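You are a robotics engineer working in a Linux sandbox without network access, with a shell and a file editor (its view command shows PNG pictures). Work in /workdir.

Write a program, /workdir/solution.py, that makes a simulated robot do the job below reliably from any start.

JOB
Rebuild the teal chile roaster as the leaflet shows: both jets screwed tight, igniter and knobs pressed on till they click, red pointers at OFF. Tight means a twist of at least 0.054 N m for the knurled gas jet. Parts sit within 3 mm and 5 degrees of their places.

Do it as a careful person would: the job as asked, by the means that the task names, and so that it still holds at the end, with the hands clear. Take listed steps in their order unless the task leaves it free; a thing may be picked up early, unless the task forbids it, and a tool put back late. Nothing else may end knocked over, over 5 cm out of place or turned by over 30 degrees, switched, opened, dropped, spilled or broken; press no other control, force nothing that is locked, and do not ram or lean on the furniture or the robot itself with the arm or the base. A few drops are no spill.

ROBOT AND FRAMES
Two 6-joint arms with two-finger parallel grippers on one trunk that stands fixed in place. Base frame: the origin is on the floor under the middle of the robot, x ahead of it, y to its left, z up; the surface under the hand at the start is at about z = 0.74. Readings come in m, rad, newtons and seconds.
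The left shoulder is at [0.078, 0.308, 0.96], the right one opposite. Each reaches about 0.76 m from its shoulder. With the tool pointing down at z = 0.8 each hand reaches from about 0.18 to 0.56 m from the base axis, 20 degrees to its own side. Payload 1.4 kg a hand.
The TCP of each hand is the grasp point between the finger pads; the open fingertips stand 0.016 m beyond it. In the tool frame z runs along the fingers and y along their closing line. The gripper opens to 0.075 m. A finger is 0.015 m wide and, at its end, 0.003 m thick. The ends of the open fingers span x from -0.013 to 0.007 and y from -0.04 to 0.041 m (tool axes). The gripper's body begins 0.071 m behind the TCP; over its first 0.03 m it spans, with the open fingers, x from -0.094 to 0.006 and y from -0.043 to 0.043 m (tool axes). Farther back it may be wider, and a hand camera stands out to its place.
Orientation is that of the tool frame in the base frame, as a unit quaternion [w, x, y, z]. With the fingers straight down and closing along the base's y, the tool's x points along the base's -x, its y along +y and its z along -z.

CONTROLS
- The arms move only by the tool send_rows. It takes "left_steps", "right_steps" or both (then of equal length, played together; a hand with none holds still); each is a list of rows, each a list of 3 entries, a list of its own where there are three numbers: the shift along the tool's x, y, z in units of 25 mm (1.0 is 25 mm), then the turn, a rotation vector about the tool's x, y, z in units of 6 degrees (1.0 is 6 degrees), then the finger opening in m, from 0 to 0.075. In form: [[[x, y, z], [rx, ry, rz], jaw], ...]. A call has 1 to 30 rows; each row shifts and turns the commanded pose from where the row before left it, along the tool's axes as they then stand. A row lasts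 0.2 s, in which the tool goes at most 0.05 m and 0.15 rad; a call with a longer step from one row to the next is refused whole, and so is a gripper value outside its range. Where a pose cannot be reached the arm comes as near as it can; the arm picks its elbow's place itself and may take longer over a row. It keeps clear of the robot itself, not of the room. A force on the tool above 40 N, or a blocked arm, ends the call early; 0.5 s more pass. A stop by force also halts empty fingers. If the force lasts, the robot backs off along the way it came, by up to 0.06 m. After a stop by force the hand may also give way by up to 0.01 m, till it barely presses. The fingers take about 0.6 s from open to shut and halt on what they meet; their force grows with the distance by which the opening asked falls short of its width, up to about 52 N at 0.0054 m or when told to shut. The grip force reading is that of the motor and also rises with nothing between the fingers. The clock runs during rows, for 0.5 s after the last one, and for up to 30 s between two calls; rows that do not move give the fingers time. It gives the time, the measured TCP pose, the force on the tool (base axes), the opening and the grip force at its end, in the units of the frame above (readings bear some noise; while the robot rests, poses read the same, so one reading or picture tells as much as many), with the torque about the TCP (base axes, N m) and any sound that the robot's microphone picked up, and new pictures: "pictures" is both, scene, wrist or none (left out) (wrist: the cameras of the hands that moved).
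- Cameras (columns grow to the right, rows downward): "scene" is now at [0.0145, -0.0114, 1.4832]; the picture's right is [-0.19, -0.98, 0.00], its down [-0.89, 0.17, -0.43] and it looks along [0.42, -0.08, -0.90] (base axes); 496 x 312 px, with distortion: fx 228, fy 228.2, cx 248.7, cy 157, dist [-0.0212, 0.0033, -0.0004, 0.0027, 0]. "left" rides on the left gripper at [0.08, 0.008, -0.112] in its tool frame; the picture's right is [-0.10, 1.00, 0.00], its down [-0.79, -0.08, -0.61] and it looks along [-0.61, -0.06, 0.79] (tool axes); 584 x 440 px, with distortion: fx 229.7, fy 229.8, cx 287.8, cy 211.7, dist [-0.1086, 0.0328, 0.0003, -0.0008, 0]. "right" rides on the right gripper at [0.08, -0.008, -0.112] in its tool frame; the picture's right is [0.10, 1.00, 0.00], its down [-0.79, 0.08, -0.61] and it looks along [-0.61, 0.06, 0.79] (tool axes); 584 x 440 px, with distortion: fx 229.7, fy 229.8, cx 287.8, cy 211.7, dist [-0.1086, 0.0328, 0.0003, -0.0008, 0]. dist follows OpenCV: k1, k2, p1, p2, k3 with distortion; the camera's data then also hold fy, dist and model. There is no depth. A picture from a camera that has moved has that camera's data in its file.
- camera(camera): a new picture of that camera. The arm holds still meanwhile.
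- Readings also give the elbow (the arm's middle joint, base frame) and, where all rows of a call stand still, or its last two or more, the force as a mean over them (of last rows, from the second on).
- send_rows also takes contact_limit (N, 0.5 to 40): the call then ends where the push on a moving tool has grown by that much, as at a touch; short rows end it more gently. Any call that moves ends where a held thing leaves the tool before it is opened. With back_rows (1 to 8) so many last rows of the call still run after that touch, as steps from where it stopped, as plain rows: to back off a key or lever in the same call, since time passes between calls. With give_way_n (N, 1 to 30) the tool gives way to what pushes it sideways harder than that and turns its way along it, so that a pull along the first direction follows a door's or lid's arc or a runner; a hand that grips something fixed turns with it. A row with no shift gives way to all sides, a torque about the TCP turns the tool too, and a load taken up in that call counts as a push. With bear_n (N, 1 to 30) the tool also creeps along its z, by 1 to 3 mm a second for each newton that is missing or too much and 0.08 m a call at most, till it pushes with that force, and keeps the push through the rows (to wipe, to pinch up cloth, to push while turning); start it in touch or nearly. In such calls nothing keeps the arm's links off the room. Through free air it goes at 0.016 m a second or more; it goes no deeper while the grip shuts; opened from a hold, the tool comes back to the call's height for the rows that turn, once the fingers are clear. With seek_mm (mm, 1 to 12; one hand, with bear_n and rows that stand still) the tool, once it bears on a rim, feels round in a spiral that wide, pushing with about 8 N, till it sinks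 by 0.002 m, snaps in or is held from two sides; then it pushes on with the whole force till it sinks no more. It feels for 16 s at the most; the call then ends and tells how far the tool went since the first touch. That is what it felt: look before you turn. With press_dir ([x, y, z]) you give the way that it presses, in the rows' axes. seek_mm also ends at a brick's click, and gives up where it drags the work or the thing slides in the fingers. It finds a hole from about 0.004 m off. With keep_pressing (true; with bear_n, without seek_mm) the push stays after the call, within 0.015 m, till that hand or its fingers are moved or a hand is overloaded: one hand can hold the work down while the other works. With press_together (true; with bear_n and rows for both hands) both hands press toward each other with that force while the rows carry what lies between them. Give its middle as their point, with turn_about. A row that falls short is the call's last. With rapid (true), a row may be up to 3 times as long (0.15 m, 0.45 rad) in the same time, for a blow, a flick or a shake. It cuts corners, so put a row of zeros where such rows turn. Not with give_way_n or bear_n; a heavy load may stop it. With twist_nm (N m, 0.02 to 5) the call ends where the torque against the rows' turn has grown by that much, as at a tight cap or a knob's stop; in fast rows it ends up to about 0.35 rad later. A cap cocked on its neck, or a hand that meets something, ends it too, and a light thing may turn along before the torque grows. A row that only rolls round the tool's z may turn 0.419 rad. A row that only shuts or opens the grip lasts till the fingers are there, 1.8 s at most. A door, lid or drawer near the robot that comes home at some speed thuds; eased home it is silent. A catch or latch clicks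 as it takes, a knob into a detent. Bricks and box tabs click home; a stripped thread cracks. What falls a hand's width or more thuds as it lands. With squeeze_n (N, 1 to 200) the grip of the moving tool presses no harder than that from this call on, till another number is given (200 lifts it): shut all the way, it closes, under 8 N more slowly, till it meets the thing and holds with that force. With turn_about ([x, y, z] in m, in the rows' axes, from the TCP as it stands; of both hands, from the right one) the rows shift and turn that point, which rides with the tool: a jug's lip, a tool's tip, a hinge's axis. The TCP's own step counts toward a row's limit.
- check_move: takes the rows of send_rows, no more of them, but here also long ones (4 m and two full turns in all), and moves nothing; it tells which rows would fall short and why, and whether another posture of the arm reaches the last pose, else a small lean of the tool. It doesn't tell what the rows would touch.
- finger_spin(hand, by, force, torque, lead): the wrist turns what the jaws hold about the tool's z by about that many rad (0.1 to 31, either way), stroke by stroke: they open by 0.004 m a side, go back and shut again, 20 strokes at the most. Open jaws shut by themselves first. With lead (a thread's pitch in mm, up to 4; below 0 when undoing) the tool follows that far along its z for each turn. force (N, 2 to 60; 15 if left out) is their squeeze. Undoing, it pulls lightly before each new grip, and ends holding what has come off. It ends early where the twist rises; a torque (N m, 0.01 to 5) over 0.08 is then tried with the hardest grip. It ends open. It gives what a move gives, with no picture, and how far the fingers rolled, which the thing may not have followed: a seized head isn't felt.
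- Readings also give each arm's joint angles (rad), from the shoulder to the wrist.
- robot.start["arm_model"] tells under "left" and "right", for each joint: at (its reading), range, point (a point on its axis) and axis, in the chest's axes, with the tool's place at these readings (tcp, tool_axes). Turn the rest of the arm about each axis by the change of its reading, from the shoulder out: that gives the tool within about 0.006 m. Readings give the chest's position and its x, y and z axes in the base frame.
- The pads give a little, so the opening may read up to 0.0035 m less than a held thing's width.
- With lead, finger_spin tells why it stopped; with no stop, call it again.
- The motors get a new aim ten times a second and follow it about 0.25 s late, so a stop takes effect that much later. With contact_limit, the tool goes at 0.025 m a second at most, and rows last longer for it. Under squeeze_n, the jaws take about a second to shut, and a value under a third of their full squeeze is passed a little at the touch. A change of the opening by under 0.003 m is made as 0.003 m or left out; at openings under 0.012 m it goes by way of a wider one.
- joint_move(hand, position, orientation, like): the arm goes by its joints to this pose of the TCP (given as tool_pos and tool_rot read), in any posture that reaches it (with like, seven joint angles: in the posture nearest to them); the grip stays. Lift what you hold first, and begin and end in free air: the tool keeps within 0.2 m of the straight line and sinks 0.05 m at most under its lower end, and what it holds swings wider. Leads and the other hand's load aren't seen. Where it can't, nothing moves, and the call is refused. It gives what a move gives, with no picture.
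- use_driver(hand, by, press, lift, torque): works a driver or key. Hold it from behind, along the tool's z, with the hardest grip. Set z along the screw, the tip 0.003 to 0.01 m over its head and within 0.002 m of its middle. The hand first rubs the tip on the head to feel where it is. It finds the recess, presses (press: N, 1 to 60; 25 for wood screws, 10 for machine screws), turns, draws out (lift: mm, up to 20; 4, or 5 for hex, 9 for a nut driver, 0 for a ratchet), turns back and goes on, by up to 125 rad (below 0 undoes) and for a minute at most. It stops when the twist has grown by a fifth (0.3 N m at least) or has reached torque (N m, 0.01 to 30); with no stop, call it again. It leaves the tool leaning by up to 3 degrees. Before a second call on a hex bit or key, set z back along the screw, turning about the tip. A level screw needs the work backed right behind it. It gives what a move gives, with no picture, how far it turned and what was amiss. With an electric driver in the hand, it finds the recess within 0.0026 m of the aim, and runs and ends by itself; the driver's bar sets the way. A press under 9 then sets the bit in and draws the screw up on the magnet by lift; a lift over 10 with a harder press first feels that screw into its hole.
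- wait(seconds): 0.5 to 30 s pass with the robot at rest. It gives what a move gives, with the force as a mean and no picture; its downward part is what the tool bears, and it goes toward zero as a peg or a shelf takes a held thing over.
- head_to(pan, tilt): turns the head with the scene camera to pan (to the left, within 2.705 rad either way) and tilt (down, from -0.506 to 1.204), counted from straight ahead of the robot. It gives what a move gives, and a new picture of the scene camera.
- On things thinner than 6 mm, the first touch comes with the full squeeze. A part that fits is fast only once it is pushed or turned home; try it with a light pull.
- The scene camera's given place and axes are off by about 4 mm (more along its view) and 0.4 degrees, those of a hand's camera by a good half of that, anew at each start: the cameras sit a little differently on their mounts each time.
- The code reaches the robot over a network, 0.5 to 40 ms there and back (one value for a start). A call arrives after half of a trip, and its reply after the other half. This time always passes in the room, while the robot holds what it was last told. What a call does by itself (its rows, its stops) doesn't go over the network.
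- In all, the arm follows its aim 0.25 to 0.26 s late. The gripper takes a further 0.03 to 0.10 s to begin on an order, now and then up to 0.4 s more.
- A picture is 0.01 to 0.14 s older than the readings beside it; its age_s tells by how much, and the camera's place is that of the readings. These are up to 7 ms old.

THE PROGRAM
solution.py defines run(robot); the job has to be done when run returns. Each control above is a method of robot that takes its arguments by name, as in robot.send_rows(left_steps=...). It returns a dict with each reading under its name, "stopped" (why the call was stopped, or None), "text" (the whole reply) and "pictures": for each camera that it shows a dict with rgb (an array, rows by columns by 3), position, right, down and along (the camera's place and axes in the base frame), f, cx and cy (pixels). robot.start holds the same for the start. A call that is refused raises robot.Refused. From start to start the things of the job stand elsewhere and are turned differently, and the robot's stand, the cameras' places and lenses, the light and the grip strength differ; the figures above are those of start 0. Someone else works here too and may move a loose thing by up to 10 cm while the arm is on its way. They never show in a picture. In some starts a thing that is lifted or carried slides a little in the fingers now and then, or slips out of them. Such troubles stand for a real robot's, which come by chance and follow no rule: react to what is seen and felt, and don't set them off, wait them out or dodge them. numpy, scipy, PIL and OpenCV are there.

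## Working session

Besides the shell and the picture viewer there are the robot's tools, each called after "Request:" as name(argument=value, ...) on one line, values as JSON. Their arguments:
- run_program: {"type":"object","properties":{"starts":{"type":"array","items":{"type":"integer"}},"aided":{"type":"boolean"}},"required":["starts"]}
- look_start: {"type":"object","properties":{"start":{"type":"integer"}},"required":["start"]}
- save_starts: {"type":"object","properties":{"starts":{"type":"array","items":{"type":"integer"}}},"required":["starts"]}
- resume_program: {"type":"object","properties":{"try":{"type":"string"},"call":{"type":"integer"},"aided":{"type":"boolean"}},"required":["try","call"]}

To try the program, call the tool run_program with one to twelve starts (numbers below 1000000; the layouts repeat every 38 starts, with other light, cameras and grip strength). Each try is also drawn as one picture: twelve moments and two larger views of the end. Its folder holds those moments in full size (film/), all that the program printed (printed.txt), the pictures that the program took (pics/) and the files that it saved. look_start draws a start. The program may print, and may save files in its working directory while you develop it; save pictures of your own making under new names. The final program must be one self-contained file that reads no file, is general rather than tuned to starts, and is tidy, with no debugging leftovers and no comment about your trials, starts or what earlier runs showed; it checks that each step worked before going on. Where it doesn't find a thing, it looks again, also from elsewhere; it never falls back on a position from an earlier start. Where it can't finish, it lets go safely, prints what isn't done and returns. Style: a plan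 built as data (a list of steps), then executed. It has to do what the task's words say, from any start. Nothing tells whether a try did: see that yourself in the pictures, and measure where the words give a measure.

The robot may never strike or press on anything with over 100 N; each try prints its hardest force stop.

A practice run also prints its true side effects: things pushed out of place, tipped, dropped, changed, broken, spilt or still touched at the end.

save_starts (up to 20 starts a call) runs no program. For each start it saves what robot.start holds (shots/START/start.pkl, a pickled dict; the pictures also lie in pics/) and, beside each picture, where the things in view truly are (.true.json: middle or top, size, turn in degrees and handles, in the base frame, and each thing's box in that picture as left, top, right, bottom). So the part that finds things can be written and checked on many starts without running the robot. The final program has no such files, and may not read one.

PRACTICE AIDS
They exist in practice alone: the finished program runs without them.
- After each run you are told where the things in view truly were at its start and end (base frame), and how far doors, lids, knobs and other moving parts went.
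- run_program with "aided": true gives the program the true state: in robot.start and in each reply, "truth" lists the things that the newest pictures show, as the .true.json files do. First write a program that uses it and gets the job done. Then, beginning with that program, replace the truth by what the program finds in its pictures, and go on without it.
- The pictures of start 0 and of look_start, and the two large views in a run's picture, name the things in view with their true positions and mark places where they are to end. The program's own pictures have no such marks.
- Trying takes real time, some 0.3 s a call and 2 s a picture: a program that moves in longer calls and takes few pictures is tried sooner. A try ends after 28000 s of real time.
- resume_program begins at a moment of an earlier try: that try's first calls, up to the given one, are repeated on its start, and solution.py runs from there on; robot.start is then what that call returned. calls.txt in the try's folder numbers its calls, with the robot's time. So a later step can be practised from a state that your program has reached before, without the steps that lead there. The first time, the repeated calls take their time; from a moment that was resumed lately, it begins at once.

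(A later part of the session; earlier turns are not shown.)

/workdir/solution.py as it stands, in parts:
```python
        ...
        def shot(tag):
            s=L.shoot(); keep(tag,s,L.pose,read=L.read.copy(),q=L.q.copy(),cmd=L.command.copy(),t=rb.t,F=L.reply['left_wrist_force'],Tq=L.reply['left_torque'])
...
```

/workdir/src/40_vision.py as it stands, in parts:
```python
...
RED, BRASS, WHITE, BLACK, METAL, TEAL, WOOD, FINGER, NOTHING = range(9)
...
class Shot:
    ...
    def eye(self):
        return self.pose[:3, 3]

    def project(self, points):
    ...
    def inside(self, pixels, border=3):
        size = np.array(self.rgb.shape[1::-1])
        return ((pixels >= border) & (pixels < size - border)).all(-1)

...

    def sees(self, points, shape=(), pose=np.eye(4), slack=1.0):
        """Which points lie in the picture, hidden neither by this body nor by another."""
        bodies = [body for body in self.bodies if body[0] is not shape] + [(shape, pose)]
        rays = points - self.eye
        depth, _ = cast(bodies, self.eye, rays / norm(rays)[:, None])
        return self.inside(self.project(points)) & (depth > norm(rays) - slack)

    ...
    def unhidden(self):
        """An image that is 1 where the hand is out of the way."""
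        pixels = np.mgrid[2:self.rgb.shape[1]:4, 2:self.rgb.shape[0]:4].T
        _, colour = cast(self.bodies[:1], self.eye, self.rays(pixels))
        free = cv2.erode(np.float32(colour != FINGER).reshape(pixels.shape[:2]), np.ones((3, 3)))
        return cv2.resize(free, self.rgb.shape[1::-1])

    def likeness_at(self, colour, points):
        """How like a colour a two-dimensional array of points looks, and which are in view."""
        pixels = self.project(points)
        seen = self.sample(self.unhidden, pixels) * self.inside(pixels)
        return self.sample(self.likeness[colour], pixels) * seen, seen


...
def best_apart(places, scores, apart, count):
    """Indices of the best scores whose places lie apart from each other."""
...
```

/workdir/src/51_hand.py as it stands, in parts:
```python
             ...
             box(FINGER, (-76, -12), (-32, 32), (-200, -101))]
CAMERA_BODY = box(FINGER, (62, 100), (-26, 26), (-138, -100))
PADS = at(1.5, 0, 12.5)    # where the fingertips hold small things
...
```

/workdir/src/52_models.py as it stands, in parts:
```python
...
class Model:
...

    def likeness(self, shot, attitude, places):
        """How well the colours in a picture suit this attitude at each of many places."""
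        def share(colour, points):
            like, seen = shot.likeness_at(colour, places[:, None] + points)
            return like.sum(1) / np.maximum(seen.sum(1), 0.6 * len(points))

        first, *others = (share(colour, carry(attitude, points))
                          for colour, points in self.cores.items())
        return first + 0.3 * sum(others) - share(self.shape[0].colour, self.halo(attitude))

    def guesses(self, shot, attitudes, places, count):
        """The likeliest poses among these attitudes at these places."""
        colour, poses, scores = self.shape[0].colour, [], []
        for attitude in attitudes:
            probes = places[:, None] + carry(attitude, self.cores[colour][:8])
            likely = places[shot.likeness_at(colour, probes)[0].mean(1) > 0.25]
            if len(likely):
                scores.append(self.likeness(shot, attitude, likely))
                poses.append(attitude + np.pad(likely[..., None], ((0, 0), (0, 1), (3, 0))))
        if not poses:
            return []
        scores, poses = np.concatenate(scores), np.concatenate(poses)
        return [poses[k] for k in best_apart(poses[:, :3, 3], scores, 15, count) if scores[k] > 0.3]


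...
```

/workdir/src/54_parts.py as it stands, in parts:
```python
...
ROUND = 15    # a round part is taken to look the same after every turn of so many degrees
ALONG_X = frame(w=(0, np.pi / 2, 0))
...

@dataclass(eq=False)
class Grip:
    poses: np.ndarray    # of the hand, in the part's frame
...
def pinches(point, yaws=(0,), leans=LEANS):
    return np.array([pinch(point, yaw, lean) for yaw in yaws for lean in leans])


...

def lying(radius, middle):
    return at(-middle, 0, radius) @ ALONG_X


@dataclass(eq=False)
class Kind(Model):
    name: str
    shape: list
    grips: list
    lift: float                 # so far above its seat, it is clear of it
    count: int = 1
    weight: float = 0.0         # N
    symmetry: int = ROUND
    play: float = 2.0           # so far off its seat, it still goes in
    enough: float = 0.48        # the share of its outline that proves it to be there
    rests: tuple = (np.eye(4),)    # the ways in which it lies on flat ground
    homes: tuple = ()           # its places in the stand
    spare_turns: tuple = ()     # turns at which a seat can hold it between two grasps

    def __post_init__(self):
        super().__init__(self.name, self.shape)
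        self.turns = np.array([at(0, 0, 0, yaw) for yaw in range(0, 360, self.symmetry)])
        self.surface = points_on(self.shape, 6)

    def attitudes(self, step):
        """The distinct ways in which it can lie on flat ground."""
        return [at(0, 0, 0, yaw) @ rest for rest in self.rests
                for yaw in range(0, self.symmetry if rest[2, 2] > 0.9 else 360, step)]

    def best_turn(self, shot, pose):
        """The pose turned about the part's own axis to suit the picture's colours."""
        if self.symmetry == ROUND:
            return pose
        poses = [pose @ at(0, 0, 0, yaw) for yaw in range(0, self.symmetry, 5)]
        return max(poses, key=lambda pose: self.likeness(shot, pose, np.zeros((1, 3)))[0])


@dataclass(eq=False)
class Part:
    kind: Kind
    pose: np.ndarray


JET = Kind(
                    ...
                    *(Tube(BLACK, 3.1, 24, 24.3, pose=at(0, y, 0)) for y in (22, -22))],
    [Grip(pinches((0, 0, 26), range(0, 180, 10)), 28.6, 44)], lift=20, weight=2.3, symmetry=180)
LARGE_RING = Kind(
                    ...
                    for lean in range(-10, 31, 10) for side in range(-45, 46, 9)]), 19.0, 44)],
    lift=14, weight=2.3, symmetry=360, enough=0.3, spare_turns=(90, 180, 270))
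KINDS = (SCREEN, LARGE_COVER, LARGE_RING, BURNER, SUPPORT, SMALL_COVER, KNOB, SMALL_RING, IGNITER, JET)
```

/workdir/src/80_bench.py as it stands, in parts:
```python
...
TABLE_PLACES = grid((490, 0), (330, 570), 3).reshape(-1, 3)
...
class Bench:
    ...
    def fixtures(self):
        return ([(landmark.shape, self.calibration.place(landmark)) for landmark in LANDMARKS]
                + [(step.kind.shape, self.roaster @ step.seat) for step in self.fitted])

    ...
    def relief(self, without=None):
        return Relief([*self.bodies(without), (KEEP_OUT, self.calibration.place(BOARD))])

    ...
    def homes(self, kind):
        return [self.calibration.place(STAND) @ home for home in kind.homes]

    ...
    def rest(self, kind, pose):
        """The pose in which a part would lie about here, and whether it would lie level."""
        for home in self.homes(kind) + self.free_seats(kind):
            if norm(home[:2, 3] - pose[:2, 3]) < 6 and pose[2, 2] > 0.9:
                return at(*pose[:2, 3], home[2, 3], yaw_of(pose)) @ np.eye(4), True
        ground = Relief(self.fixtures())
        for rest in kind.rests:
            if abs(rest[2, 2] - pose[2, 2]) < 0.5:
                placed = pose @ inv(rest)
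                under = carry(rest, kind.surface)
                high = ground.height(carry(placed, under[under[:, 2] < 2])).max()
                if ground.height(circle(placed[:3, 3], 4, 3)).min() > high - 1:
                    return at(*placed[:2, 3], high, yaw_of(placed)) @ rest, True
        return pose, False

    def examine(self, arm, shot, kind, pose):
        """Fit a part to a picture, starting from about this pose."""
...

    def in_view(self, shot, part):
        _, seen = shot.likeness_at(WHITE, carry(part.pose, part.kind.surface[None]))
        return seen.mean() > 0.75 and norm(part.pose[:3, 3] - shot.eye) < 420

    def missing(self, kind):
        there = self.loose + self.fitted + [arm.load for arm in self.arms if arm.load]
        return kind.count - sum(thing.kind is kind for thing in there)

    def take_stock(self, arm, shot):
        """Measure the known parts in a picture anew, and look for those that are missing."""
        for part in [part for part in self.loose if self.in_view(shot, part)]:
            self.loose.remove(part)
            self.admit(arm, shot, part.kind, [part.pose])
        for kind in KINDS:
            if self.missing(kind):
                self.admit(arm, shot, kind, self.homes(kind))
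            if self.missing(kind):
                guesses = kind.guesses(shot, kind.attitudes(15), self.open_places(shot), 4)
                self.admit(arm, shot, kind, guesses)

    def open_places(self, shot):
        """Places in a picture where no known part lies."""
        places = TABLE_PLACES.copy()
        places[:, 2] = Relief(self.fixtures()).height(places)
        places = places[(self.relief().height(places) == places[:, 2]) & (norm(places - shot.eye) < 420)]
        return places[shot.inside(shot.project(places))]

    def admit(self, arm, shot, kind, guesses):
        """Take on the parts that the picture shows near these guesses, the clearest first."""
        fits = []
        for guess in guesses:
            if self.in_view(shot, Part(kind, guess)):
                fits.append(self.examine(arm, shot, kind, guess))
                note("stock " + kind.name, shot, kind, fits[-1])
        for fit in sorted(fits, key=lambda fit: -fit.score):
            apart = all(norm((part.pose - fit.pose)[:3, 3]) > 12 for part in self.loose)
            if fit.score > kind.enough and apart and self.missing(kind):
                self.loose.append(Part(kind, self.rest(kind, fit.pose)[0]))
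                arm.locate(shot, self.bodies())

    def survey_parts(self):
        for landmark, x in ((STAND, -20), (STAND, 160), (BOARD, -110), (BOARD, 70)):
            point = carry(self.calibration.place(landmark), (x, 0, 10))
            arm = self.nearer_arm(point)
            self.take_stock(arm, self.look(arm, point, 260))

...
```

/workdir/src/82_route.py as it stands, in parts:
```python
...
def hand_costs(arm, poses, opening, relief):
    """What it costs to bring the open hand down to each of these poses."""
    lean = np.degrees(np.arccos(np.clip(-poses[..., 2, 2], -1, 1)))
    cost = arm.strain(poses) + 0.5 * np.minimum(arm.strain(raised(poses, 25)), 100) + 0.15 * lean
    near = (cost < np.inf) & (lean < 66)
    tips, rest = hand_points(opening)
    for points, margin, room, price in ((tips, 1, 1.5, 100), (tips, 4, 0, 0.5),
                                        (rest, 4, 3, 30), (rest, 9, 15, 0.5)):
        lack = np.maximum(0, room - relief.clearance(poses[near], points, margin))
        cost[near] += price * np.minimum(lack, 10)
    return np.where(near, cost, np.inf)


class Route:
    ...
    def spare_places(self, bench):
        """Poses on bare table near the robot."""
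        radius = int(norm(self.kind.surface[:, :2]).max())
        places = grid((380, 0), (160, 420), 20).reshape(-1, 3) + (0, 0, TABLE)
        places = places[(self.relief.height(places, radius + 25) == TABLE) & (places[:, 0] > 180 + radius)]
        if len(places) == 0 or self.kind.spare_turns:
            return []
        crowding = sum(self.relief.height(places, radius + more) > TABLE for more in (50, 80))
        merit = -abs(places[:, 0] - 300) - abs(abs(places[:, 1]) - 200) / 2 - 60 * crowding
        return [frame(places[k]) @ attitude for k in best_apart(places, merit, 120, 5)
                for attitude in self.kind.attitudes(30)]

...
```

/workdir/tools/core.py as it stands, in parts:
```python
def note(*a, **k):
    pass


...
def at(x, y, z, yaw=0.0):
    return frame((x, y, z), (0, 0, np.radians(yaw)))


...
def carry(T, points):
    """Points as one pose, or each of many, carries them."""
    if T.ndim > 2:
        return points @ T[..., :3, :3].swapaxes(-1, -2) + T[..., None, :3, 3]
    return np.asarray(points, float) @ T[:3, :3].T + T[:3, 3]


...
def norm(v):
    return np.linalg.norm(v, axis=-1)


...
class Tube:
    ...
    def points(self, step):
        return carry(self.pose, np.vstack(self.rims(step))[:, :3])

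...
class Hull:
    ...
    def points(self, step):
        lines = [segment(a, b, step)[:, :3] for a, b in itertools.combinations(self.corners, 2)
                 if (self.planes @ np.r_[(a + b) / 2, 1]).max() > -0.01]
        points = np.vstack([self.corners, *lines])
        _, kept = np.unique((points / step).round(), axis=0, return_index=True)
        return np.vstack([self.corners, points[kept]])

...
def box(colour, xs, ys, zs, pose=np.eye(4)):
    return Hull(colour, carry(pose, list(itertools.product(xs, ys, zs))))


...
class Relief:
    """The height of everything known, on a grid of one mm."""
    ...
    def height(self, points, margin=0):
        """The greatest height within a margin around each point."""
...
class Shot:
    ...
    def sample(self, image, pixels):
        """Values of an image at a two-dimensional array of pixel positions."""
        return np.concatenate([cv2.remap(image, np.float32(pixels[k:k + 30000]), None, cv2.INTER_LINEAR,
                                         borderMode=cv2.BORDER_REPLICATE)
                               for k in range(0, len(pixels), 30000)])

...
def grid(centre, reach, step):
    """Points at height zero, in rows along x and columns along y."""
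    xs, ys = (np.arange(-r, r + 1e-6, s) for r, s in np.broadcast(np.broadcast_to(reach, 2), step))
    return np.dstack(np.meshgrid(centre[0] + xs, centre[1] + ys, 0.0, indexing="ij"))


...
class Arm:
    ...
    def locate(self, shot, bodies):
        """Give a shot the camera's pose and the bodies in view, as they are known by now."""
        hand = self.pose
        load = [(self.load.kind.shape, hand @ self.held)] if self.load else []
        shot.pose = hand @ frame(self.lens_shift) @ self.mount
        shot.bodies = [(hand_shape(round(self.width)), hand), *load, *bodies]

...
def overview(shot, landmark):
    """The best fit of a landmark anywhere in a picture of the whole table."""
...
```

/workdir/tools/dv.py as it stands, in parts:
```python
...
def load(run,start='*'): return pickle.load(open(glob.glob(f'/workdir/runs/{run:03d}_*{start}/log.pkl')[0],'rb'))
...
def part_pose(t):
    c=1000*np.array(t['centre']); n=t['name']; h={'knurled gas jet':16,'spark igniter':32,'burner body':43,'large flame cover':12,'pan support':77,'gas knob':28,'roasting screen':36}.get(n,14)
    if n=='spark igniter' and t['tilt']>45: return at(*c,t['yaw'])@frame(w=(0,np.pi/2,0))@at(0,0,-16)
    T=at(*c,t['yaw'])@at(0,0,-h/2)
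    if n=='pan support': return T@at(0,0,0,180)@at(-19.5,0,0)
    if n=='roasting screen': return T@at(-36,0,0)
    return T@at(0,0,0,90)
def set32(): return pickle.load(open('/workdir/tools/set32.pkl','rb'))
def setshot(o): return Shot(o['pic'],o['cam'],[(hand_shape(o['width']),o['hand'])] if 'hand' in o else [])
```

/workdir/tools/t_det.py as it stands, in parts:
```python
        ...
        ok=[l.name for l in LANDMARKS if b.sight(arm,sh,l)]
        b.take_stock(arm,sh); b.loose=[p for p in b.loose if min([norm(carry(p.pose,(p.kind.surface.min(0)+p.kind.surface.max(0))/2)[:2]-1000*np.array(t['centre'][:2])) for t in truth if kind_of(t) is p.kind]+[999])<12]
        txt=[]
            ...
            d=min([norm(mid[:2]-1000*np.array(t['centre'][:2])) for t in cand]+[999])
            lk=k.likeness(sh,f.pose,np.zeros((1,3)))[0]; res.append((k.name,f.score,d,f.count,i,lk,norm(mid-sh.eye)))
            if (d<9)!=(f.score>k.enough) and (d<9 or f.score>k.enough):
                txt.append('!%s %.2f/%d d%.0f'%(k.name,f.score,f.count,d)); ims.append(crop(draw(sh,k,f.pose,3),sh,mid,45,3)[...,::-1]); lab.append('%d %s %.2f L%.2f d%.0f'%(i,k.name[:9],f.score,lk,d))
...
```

```bash
cd /workdir; sleep 45; cat > /tmp/st.py <<'E'
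import pickle,glob,numpy as np
R=sum([pickle.load(open(f,'rb')) for f in glob.glob('/tmp/det*.pkl')],[])
for k in sorted({r[0] for r in R}):
    T=np.array([r[1:] for r in R if r[0]==k]); g=T[T[:,1]<9]; b=T[T[:,1]>=12]
    print('%-18s'%k,'true n%d score'%len(g),np.percentile(g[:,0],[5,25,50]).round(2),'like',np.percentile(g[:,4],[5,25,50]).round(2),'cnt',np.percentile(g[:,2],[5,50]).round(),'d',np.percentile(g[:,1],[50,90]).round(1))
    if len(b): print('     false n%d top'%len(b),[(float(round(x[0],2)),float(round(x[4],2)),int(x[2]),int(x[3])) for x in b[np.argsort(-(b[:,0]+b[:,4]))][:6]])
E
python /tmp/st.py; grep -h "^[0-9]* [0-9]* [a-z]* [a-z]*" /tmp/d2.txt | grep "survey" | cut -c1-260
```

```text
burner body        true n34 score [0.46 0.78 0.89] like [0.66 0.87 1.06] cnt [ 95. 132.] d [1.5 7.3]
     false n26 top [(0.4, 0.95, 75, 2), (0.18, 0.82, 147, 105), (0.18, 0.8, 110, 2), (0.39, 0.51, 59, 48), (0.27, 0.62, 111, 44), (0.13, 0.75, 131, 43)]
gas jet            true n67 score [0.43 0.61 0.7 ] like [0.57 0.76 0.87] cnt [23. 28.] d [1.4 2.4]
     false n220 top [(0.52, 0.83, 22, 37), (1.0, 0.35, 6, 127), (0.6, 0.68, 10, 92), (0.55, 0.67, 8, 106), (0.56, 0.61, 18, 80), (0.75, 0.37, 8, 131)]
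gas knob           true n66 score [0.47 0.79 0.88] like [0.6  0.95 1.05] cnt [ 72. 100.] d [1.1 2.3]
     false n40 top [(0.21, 0.81, 91, 34), (0.16, 0.83, 77, 74), (0.36, 0.56, 14, 124), (0.17, 0.75, 73, 2), (0.16, 0.74, 70, 23), (0.17, 0.72, 75, 2)]
igniter            true n40 score [0.48 0.66 0.8 ] like [0.45 0.74 0.97] cnt [24. 40.] d [2.  5.9]
     false n190 top [(0.38, 1.12, 24, 2), (0.69, 0.79, 16, 29), (0.78, 0.68, 12, 37), (0.54, 0.88, 25, 23), (0.75, 0.62, 12, 56), (0.61, 0.72, 24, 5)]
large flame cover  true n48 score [0.52 0.85 0.89] like [0.6  0.79 0.84] cnt [131. 172.] d [1.2 2.5]
     false n5 top [(0.12, 0.46, 147, 53), (0.05, 0.35, 204, 105), (0.07, 0.32, 207, 73), (0.03, 0.33, 209, 34), (0.01, 0.26, 198, 22)]
large flame ring   true n51 score [0.9  0.91 0.93] like [0.84 0.93 0.97] cnt [ 90. 149.] d [2.9 4.8]
pan support        true n140 score [0.35 0.84 0.91] like [0.56 0.65 0.72] cnt [65. 84.] d [1.7 4.2]
     false n21 top [(0.47, 0.76, 72, 138), (0.43, 0.78, 80, 46), (0.46, 0.68, 77, 98), (0.46, 0.67, 72, 138), (0.44, 0.65, 77, 98), (0.39, 0.7, 85, 117)]
roasting screen    true n6 score [0.66 0.68 0.71] like [1.12 1.19 1.24] cnt [323. 428.] d [2.6 4.8]
     false n94 top [(0.55, 1.18, 319, 67), (0.51, 1.06, 333, 66), (0.54, 0.91, 262, 99), (0.23, 0.96, 313, 68), (0.22, 0.87, 221, 68), (0.22, 0.72, 155, 36)]
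small flame cover  true n48 score [0.81 0.92 0.95] like [0.9 1.  1. ] cnt [46. 66.] d [1.1 2.2]
     false n11 top [(0.08, 0.97, 58, 34), (0.17, 0.81, 53, 124), (0.29, 0.69, 56, 35), (0.18, 0.72, 68, 34), (0.19, 0.7, 43, 52), (0.12, 0.76, 40, 124)]
small flame ring   true n35 score [0.84 0.93 0.96] like [0.75 0.81 0.86] cnt [48. 74.] d [1. 2.]
     false n19 top [(0.79, 0.47, 14, 127), (0.51, 0.43, 20, 127), (0.35, 0.42, 40, 128), (0.19, 0.5, 16, 124), (0.24, 0.43, 47, 22), (0.23, 0.43, 47, 22)]
9 73 left survey 4 t9.1 roaster 0.94/127 s2; board 0.68/245 s2; stand 0.00/0 s0
9 74 left survey 7 t10.7 roaster 0.86/293 s23; board 0.91/236 s4; stand 0.00/0 s0; !gas jet 0.49/14 d372
11 85 left survey 4 t13.5 roaster 0.74/174 s3; board 0.80/251 s4; stand 0.00/0 s0
11 86 left survey 7 t6.0 roaster 0.78/325 s5; board 0.78/235 s1; stand 1.00/7 s1; !igniter 0.54/13 d642
11 96 right survey 14 t5.2 roaster 0.82/319 s15; board 0.88/22 s1; stand 0.85/251 s5; !igniter 0.38/29 d3
12 105 left survey 4 t11.3 roaster 0.69/209 s8; board 0.66/252 s3; stand 0.00/0 s0; !burner body 0.44/121 d7; !small flame ring 0.29/70 d8; !igniter 0.51/10 d687
12 106 left survey 7 t5.5 roaster 0.72/247 s8; board 0.60/239 s3; stand 1.00/24 s1; !gas knob 0.25/75 d8; !gas jet 0.55/8 d376
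12 115 right survey 14 t5.4 roaster 0.78/369 s19; board 0.00/0 s0; stand 0.90/242 s1; !igniter 0.50/46 d11
17 124 left survey 3 t11.1 roaster 0.77/142 s7; board 0.73/255 s8; stand 0.00/0 s0; !burner body 0.33/134 d7; !small flame cover 0.36/67 d7
17 125 left survey 6 t6.6 roaster 0.84/365 s4; board 0.94/199 s10; stand 0.00/0 s0
17 135 right survey 15 t6.4 roaster 0.77/257 s11; board 0.94/42 s1; stand 0.90/252 s1; !igniter 0.62/32 d11; !igniter 0.29/41 d6
17 136 right survey 15 t0.7 roaster 0.73/136 s3; board 0.00/0 s0; stand 0.00/0 s0
```

View /workdir/v/det9.png

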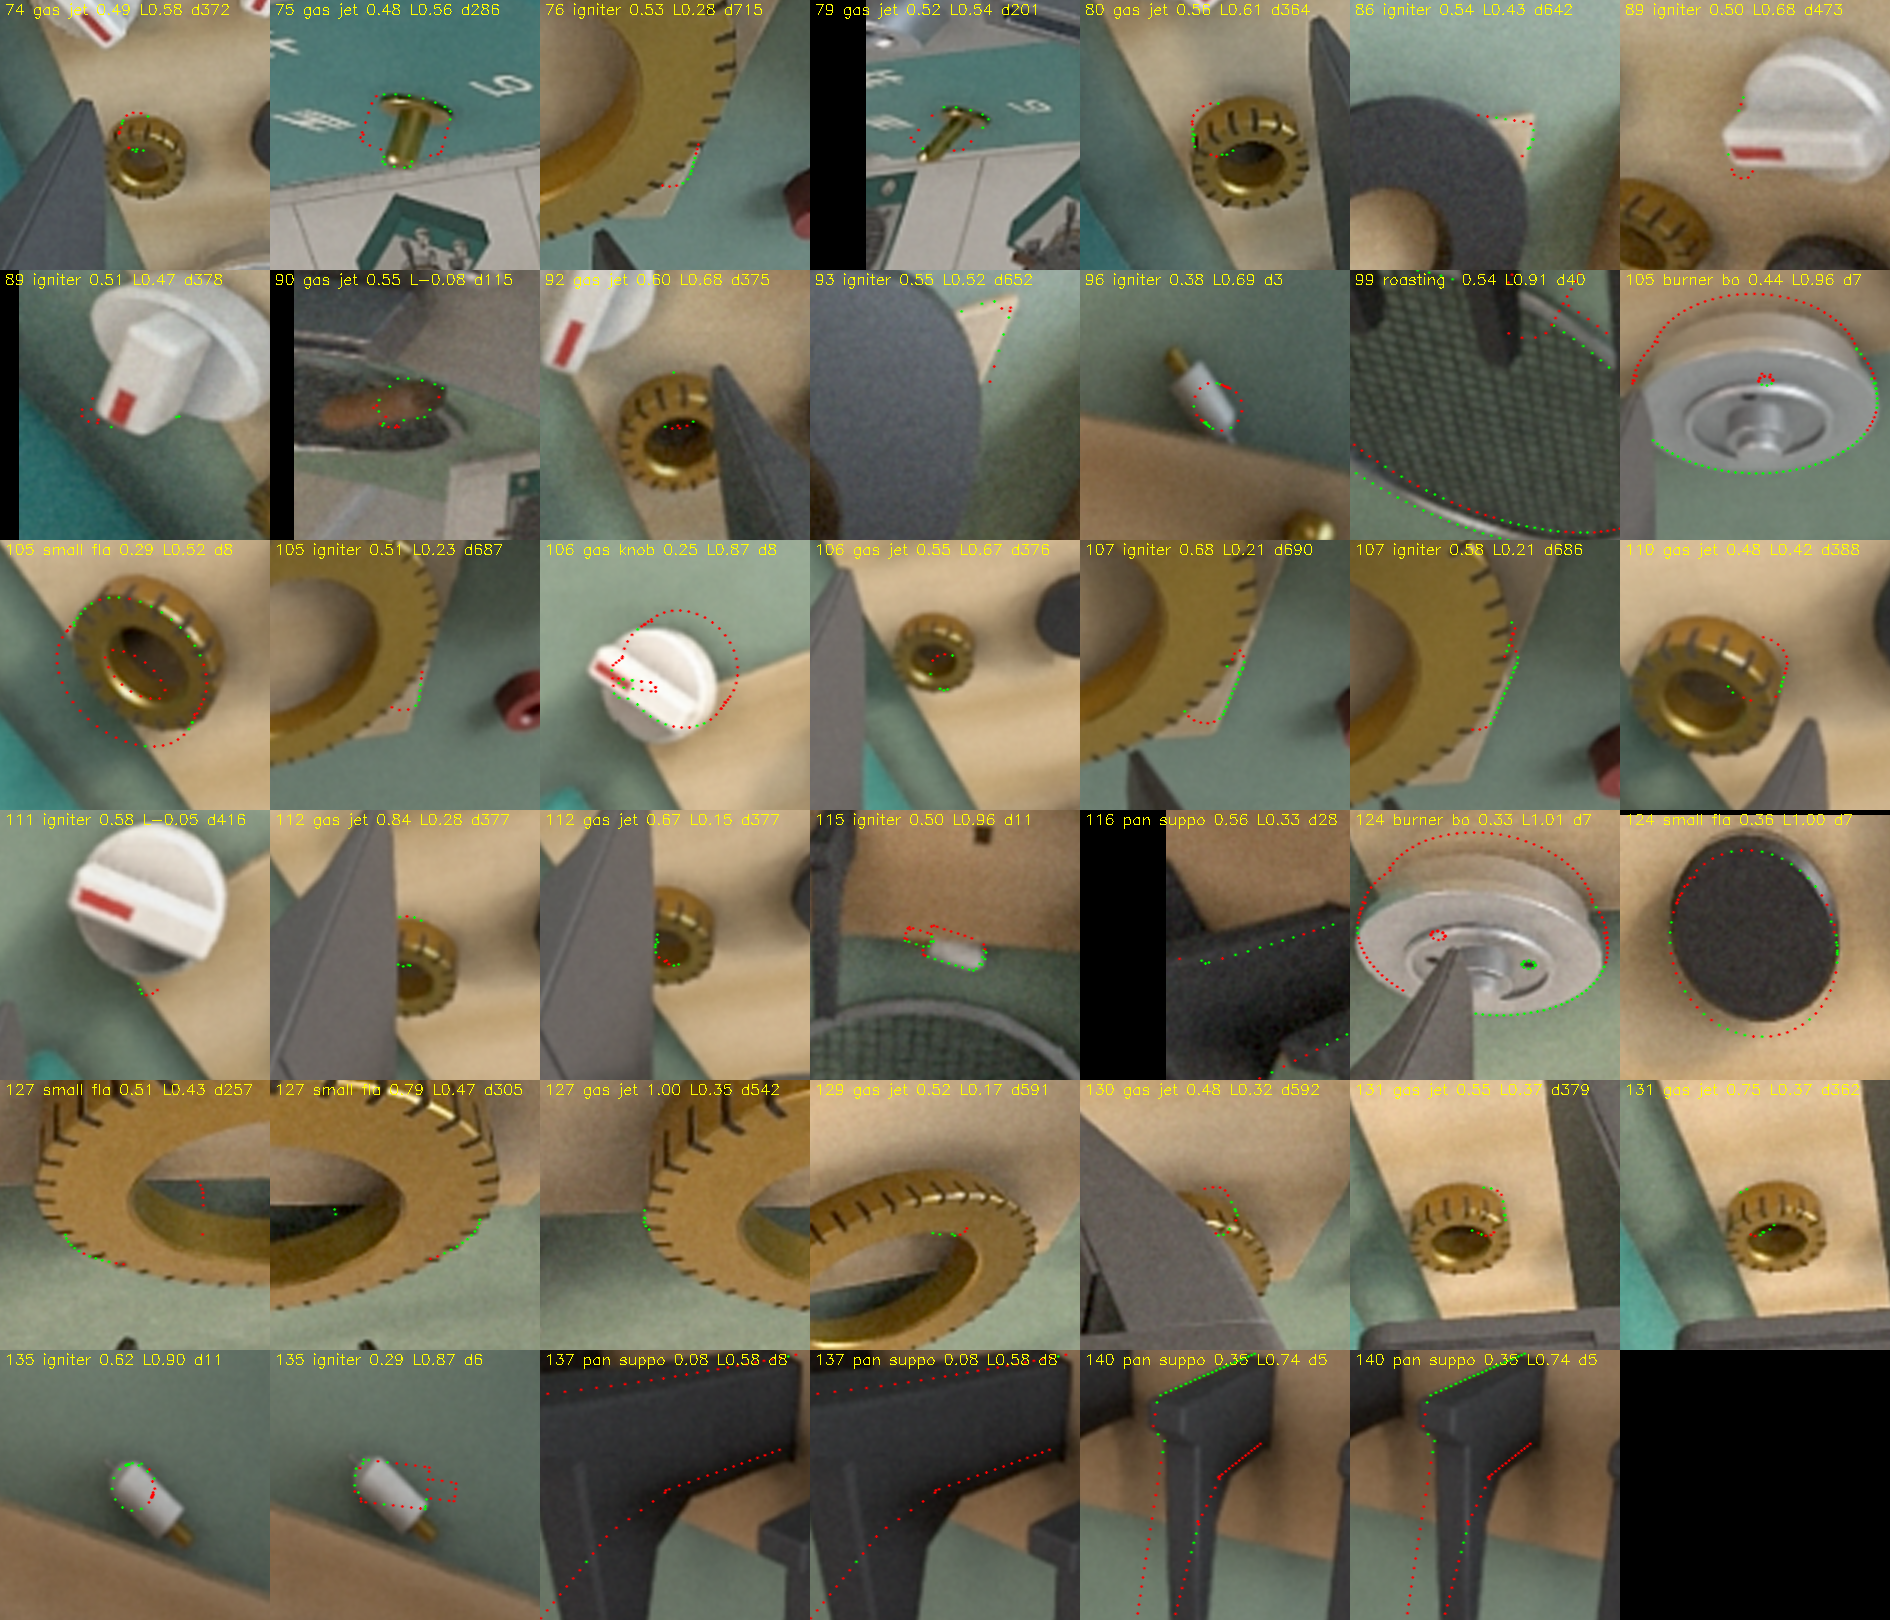

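```bash
cd /workdir; python - <<'E'
p='/workdir/src/40_vision.py'; s=open(p).read()
s=s.replace('''    def sees(self, points, shape=(), pose=np.eye(4), slack=1.0):
        """Which points lie in the picture, hidden neither by this body nor by another."""
        bodies = [body for body in self.bodies if body[0] is not shape] + [(shape, pose)]
''','''    def sees(self, points, shape, pose=None, slack=1.0):
        """Which points on a shape lie in the picture, unhidden. Given its pose, it hides some itself."""
        bodies = [body for body in self.bodies if body[0] is not shape]
        bodies += [] if pose is None else [(shape, pose)]
''')
s=s.replace('''    def likeness_at(self''','''    def blank(self, bodies):
        """Take the colours of known bodies out, so that nothing else is found in them."""
        for shape, pose in bodies:
            for solid in shape:
                rim = cv2.convexHull(np.int32(self.project(carry(pose, solid.points(10))).round()))
                cv2.fillConvexPoly(self.likeness[solid.colour], rim, 0)
                cv2.polylines(self.likeness[solid.colour], [rim], True, 0, 4)

    def likeness_at(self''')
open(p,'w').write(s)

p='/workdir/src/52_models.py'; s=open(p).read()
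s=s.replace('''    def likeness(self, shot, attitude, places):''','''    def likeness(self, shot, attitude, places=np.zeros((1, 3))):''')
s=s.replace('''        return [poses[k] for k in best_apart(poses[:, :3, 3], scores, 15, count) if scores[k] > 0.3]''',
'''        apart = 4 + 0.15 * np.ptp(self.cores[colour], axis=0).max()
        return [poses[k] for k in best_apart(poses[:, :3, 3], scores, apart, count) if scores[k] > 0.4]''')
open(p,'w').write(s)

p='/workdir/src/54_parts.py'; s=open(p).read()
old=s[s.index("    def attitudes(self, step):"):s.index("@dataclass(eq=False)\nclass Part")]
s=s.replace(old,'''    def best_turn(self, shot, pose):
        """The pose turned about the part's own axis, if that suits the picture's colours better."""
        if self.symmetry == ROUND:
            return pose
        yaws = range(0, self.symmetry, 5)
        merits = [self.likeness(shot, pose @ at(0, 0, 0, yaw))[0] + 0.02 * (yaw == 0) for yaw in yaws]
        return pose @ at(0, 0, 0, yaws[np.argmax(merits)])

    def in_view(self, shot, pose):
        return (norm(pose[:3, 3] - shot.eye) < 420
                and shot.sees(carry(pose, self.surface), self.shape).mean() > 0.62)


''')
s=s.replace('''def lying(radius, middle):
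    return at(-middle, 0, radius) @ ALONG_X
''','''def lying(radius, middle):
    return at(-middle, 0, radius) @ ALONG_X


def headings(rest, period, step):
    """The distinct attitudes of a part that rests so and, upright, has this symmetry."""
    return [at(0, 0, 0, yaw) @ rest for yaw in range(0, period if abs(rest[2, 2]) > 0.9 else 360, step)]
''')
s=s.replace("enough: float = 0.48        # the share of its outline that proves it to be there","enough: float = 1.2         # how much outline and colour together prove it to be there")
s=s.replace("enough=0.3,","enough=1.6,")
s=s.replace('''    [Grip(pinches((0, 0, 26), range(0, 180, 10)), 28.6, 44)], lift=20''','''    [Grip(pinches((0, 0, 26), range(0, 180, 10)), 28.6, 44),
     Grip(pinches((0, 0, 38.5), range(0, 180, 10), range(60, 80, 4)), 18.5, 36)], lift=20''')
open(p,'w').write(s)

p='/workdir/src/51_hand.py'; s=open(p).read()
s=s.replace("box(FINGER, (62, 100), (-26, 26), (-138, -100))","box(FINGER, (62, 93), (-26, 26), (-138, -100))")
open(p,'w').write(s)

p='/workdir/src/82_route.py'; s=open(p).read()
s=s.replace("for attitude in self.kind.attitudes(30)]","for rest in self.kind.rests for attitude in headings(rest, self.kind.symmetry, 30)]")
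s=s.replace("lean < 66","lean < 74")
open(p,'w').write(s)

p='/workdir/src/80_bench.py'; s=open(p).read()
old=s[s.index("    def in_view(self, shot, part):"):s.index("    def survey_parts(self):")]
s=s.replace(old,'''    def missing(self, kind):
        there = self.loose + self.fitted + [arm.load for arm in self.arms if arm.load]
        return kind.count - sum(thing.kind is kind for thing in there)

    def take_stock(self, arm, shot):
        """Measure the known parts in a picture anew, and look for those that are missing."""
        shot.blank(self.fixtures())
        for part in [part for part in self.loose if part.kind.in_view(shot, part.pose)]:
            fit = self.examine(arm, shot, part.kind, part.pose)
            note("again " + part.kind.name, shot, part.kind, fit)
            if fit.score > 0.45:
                part.pose = self.rest(part.kind, fit.pose)[0]
            elif fit.count > 15:
                self.loose.remove(part)
        arm.locate(shot, self.bodies())
        shot.blank(self.bodies())
        for kind in KINDS:
            self.admit(arm, shot, kind, self.homes(kind))
            if self.missing(kind):
                places = self.open_places(shot)
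                self.admit(arm, shot, kind, [guess for rest in kind.rests for guess in
                                             kind.guesses(shot, headings(rest, ROUND, 15), places, 4)])

    def open_places(self, shot):
        """Places in a picture where no known part lies."""
        places = TABLE_PLACES.copy()
        places[:, 2] = Relief(self.fixtures()).height(places)
        places = places[(self.relief().height(places) == places[:, 2]) & (norm(places - shot.eye) < 420)]
        return places[shot.inside(shot.project(places))]

    def admit(self, arm, shot, kind, guesses):
        """Take on the missing parts that a picture shows near these guesses, the clearest first."""
        def evidence(fit):
            return fit.score + kind.likeness(shot, fit.pose)[0]

        fits = [self.examine(arm, shot, kind, guess) for guess in guesses
                if self.missing(kind) and kind.in_view(shot, guess)]
        for fit in sorted(fits, key=evidence, reverse=True):
            note("stock " + kind.name, shot, kind, fit, evidence(fit))
            if self.missing(kind) and fit.score > 0.45 and fit.count > 15 and evidence(fit) > kind.enough:
                self.loose.append(Part(kind, self.rest(kind, fit.pose)[0]))
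                arm.locate(shot, self.bodies())
                shot.blank([(kind.shape, fit.pose)])

''')
s=s.replace(" @ np.eye(4), True",", True")
open(p,'w').write(s)

p='/workdir/tools/t_det.py'; s=open(p).read()
s=s.replace("lk=k.likeness(sh,f.pose,np.zeros((1,3)))[0];","lk=a[3]-f.score if len(a)>3 else 2; acc=f.score>0.45 and f.count>15 and f.score+lk>k.enough;")
s=s.replace("if (d<9)!=(f.score>k.enough) and (d<9 or f.score>k.enough):","if (d>9 and acc) or (d<9 and not acc and len(a)==3):")
s=s.replace("; b.loose=[p for p in b.loose if min(","; _=[p for p in b.loose if min(")
open(p,'w').write(s)
E
python tools/build.py; (python tools/t_det.py 1 4 6 7 > /tmp/d1.txt 2>&1 &); timeout 570 python tools/t_det.py 9 11 12 17 > /tmp/d2.txt 2>&1; sleep 20; grep -h "missing\|!\|Error" /tmp/d1.txt /tmp/d2.txt | sed 's/roaster [^;]*;//; s/board [^;]*;//; s/stand [^;]*;//' | cut -c1-330; grep -h survey /tmp/d1.txt | cut -c1-30 | tr '\n' ' '
```

```text
1448 lines
1 2 left survey 5 t4.0    !igniter 0.52/23 d657
1 5 left close 8 t1.9    !igniter 0.59/25 d701
1 12 right survey 15 t1.3    !roasting screen 0.66/217 d11
1 17 right close 14 t1.8    !pan support 0.26/83 d8
   missing [] [('burner bo', '(759.9 207.9 746.2 | yaw 28.2 tilt 6.4)', array([0.1, 0. , 1. ])), ('igniter', '(562.1 424.2 752.0 | yaw 0.5 tilt 90.0)', array([1., 0., 0.]))]
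4 23 left survey 8 t2.2    !igniter 0.54/25 d648
4 30 left close 8 t1.2    !igniter 0.59/21 d517
   missing [('roasting screen', 1), ('pan support', 4), ('gas jet', 2)] [('igniter', '(555.9 286.4 752.0 | yaw -93.8 tilt 90.0)', array([-0.1, -1. ,  0. ]))]
6 38 left close 8 t1.2    !igniter 0.46/22 d284
6 42 right survey 15 t2.0    !igniter 0.81/26 d10
6 45 right close 15 t0.9    !pan support 0.54/42 d27
6 46 right close 14 t1.4    !igniter 0.93/32 d9
   missing [] [('burner bo', '(720.7 213.5 745.3 | yaw 1.7 tilt 5.8)', array([0.1, 0. , 1. ])), ('igniter', '(484.8 -241.0 746.0 | yaw 51.2 tilt 90.0)', array([0.6, 0.8, 0. ]))]
7 59 left close 6 t2.1    !gas knob 0.40/106 d1
7 68 right close 14 t2.2    !pan support 0.33/89 d4
7 69 right close 13 t2.2    !gas jet 0.43/26 d2
   missing [('pan support', 1), ('gas jet', 1)] []
   missing [('roasting screen', 1), ('pan support', 4), ('igniter', 1), ('gas jet', 2)] []
11 98 right close 13 t1.0    !pan support 0.45/74 d36; !gas jet 0.28/38 d6
   missing [] [('igniter', '(378.6 -241.5 746.0 | yaw 47.5 tilt 90.0)', array([0.7, 0.7, 0. ]))]
12 118 right close 15 t2.0    !pan support 0.42/65 d2; !pan support 0.47/42 d37
   missing [] [('burner bo', '(715.2 179.8 746.4 | yaw 101.7 tilt 6.1)', array([ 0.1, -0. ,  1. ])), ('gas knob', '(403.0 128.4 745.1 | yaw -143.6 tilt 13.7)', array([-0.2, -0. ,  1. ])), ('igniter', '(494.3 -310.2 746.0 | yaw 76.9 tilt 90.0)', array([0.2, 1. , 0. ]))]
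17 138 right close 15 t0.8    !pan support 0.48/73 d35
17 140 right close 14 t1.7    !pan support 0.35/87 d5
   missing [] [('burner bo', '(710.6 256.1 747.2 | yaw -13.4 tilt 6.7)', array([ 0.1, -0. ,  1. ])), ('igniter', '(395.7 -207.9 746.0 | yaw -113.2 tilt 90.0)', array([-0.4, -0.9,  0. ]))]
1 2 left survey 5 t4.0 roaster 1 3 left survey 8 t1.1 roaster 1 12 right survey 15 t1.3 roas 1 13 right survey 15 t0.5 roas 4 22 left survey 3 t3.1 roaste 4 23 left survey 8 t2.2 roaste 6 34 left survey 4 t2.8 roaste 6 35 left survey 7 t2.0 roaste 6 42 right survey 15 t2.0 roas 6 43 right survey 15 t0.5 roas 7 52 left survey 4 t2.7 roaste 7 53 left survey 7 t1.7 roaste 7 63 right survey 15 t1.4 roas 7 64 right survey 14 t1.0 roas 
```

View /workdir/v/det1.png

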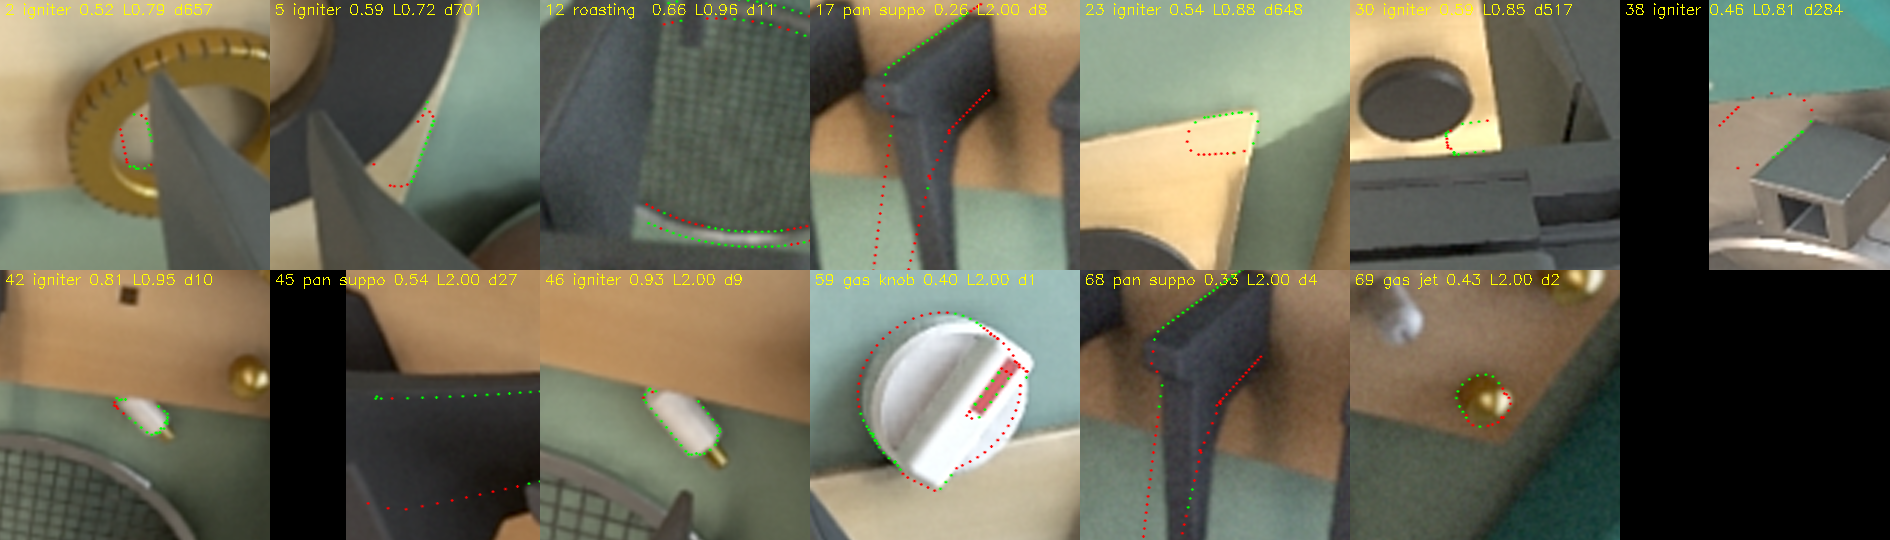

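```bash
cd /workdir; cat > /tmp/w.py <<'E'
import sys; sys.path.insert(0,'/workdir/tools')
from fake import *
S=set32()
for s in (1,4,6,7,9,11,12,17):
    o=[o for o in S if o['s']==s and o['tag']=='survey' and o['side']=='left'][1]; sh=setshot(o)
    rgb=cv2.GaussianBlur(sh.rgb.astype(np.float32),(0,0),.7)
    def stats(P):
        px=sh.project(P)[None]; B=sh.sample(sh.bands,px)[0]; ok=sh.likeness_at(WHITE,P[None])[1][0]>.9
        return 'red %s yellow %s tint %s light %s'%tuple(np.percentile(x[ok],[10,50,90]).round(2) for x in(B[:,WOOD],B[:,BRASS],-B[:,METAL],-B[:,BLACK])) if ok.any() else ''
    np.set_printoptions(precision=2)
    K=[part_pose(t) for t in o['truth'] if t['name']=='gas knob']
    print(s,'knob ',stats(np.vstack([carry(T,KNOB.cores[WHITE]) for T in K])))
    sc=[x for x in S if x['s']==s and x['tag']=='scene'][0]; B=overview(setshot(sc),BOARD).pose
    P=carry(B,grid((0,0),(140,125),8).reshape(-1,3)+(0,0,6)); P=P[sh.likeness_at(WOOD,P[None])[0][0]*(1-sh.likeness_at(BRASS,P[None])[0][0])>.3]
    print('  board',stats(P))
E
python /tmp/w.py
```

```text
1 knob  red [0.03 0.03 0.1 ] yellow [0.06 0.08 0.19] tint [0.08 0.1  0.28] light [-0.07  0.22  0.24]
  board red [0.11 0.15 0.18] yellow [0.3  0.36 0.43] tint [0.37 0.47 0.57] light [-0.5  -0.11  0.03]
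4 knob  red [-0.06 -0.05  0.08] yellow [-0.08 -0.03  0.07] tint [0.07 0.11 0.18] light [0.04 0.35 0.38]
  board red [0.08 0.12 0.16] yellow [0.28 0.34 0.41] tint [0.33 0.42 0.53] light [-0.59 -0.01  0.17]
6 knob  red [-0.05  0.01  0.09] yellow [0.   0.1  0.23] tint [0.07 0.1  0.3 ] light [-0.13  0.21  0.36]
  board red [0.11 0.14 0.18] yellow [0.31 0.37 0.44] tint [0.39 0.47 0.56] light [-0.49 -0.06  0.04]
7 knob  red [0.02 0.04 0.21] yellow [0.1  0.12 0.21] tint [0.11 0.14 0.47] light [-0.06  0.28  0.31]
  board red [0.11 0.13 0.16] yellow [0.29 0.34 0.39] tint [0.36 0.43 0.5 ] light [-0.44 -0.03  0.13]
9 knob  red [-0.04 -0.    0.13] yellow [-0.01  0.04  0.17] tint [0.04 0.08 0.32] light [0.17 0.45 0.56]
  board red [0.09 0.13 0.18] yellow [0.27 0.34 0.41] tint [0.33 0.43 0.53] light [-0.35  0.02  0.18]
11 knob  red [-0.02  0.01  0.09] yellow [-0.    0.05  0.11] tint [0.02 0.06 0.2 ] light [0.22 0.38 0.46]
  board red [0.07 0.16 0.22] yellow [0.12 0.36 0.44] tint [0.19 0.48 0.61] light [-0.61  0.    0.16]
12 knob  red [-0.03  0.01  0.19] yellow [-0.    0.05  0.16] tint [0.03 0.07 0.42] light [0.13 0.63 0.72]
  board red [0.12 0.15 0.18] yellow [0.29 0.35 0.42] tint [0.38 0.47 0.55] light [-0.37  0.14  0.33]
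17 knob  red [-0.05 -0.02  0.37] yellow [-0.05  0.03  0.29] tint [0.06 0.09 0.79] light [0.12 0.53 0.57]
  board red [0.14 0.17 0.19] yellow [0.32 0.38 0.43] tint [0.43 0.51 0.58] light [-0.37  0.12  0.28]
```

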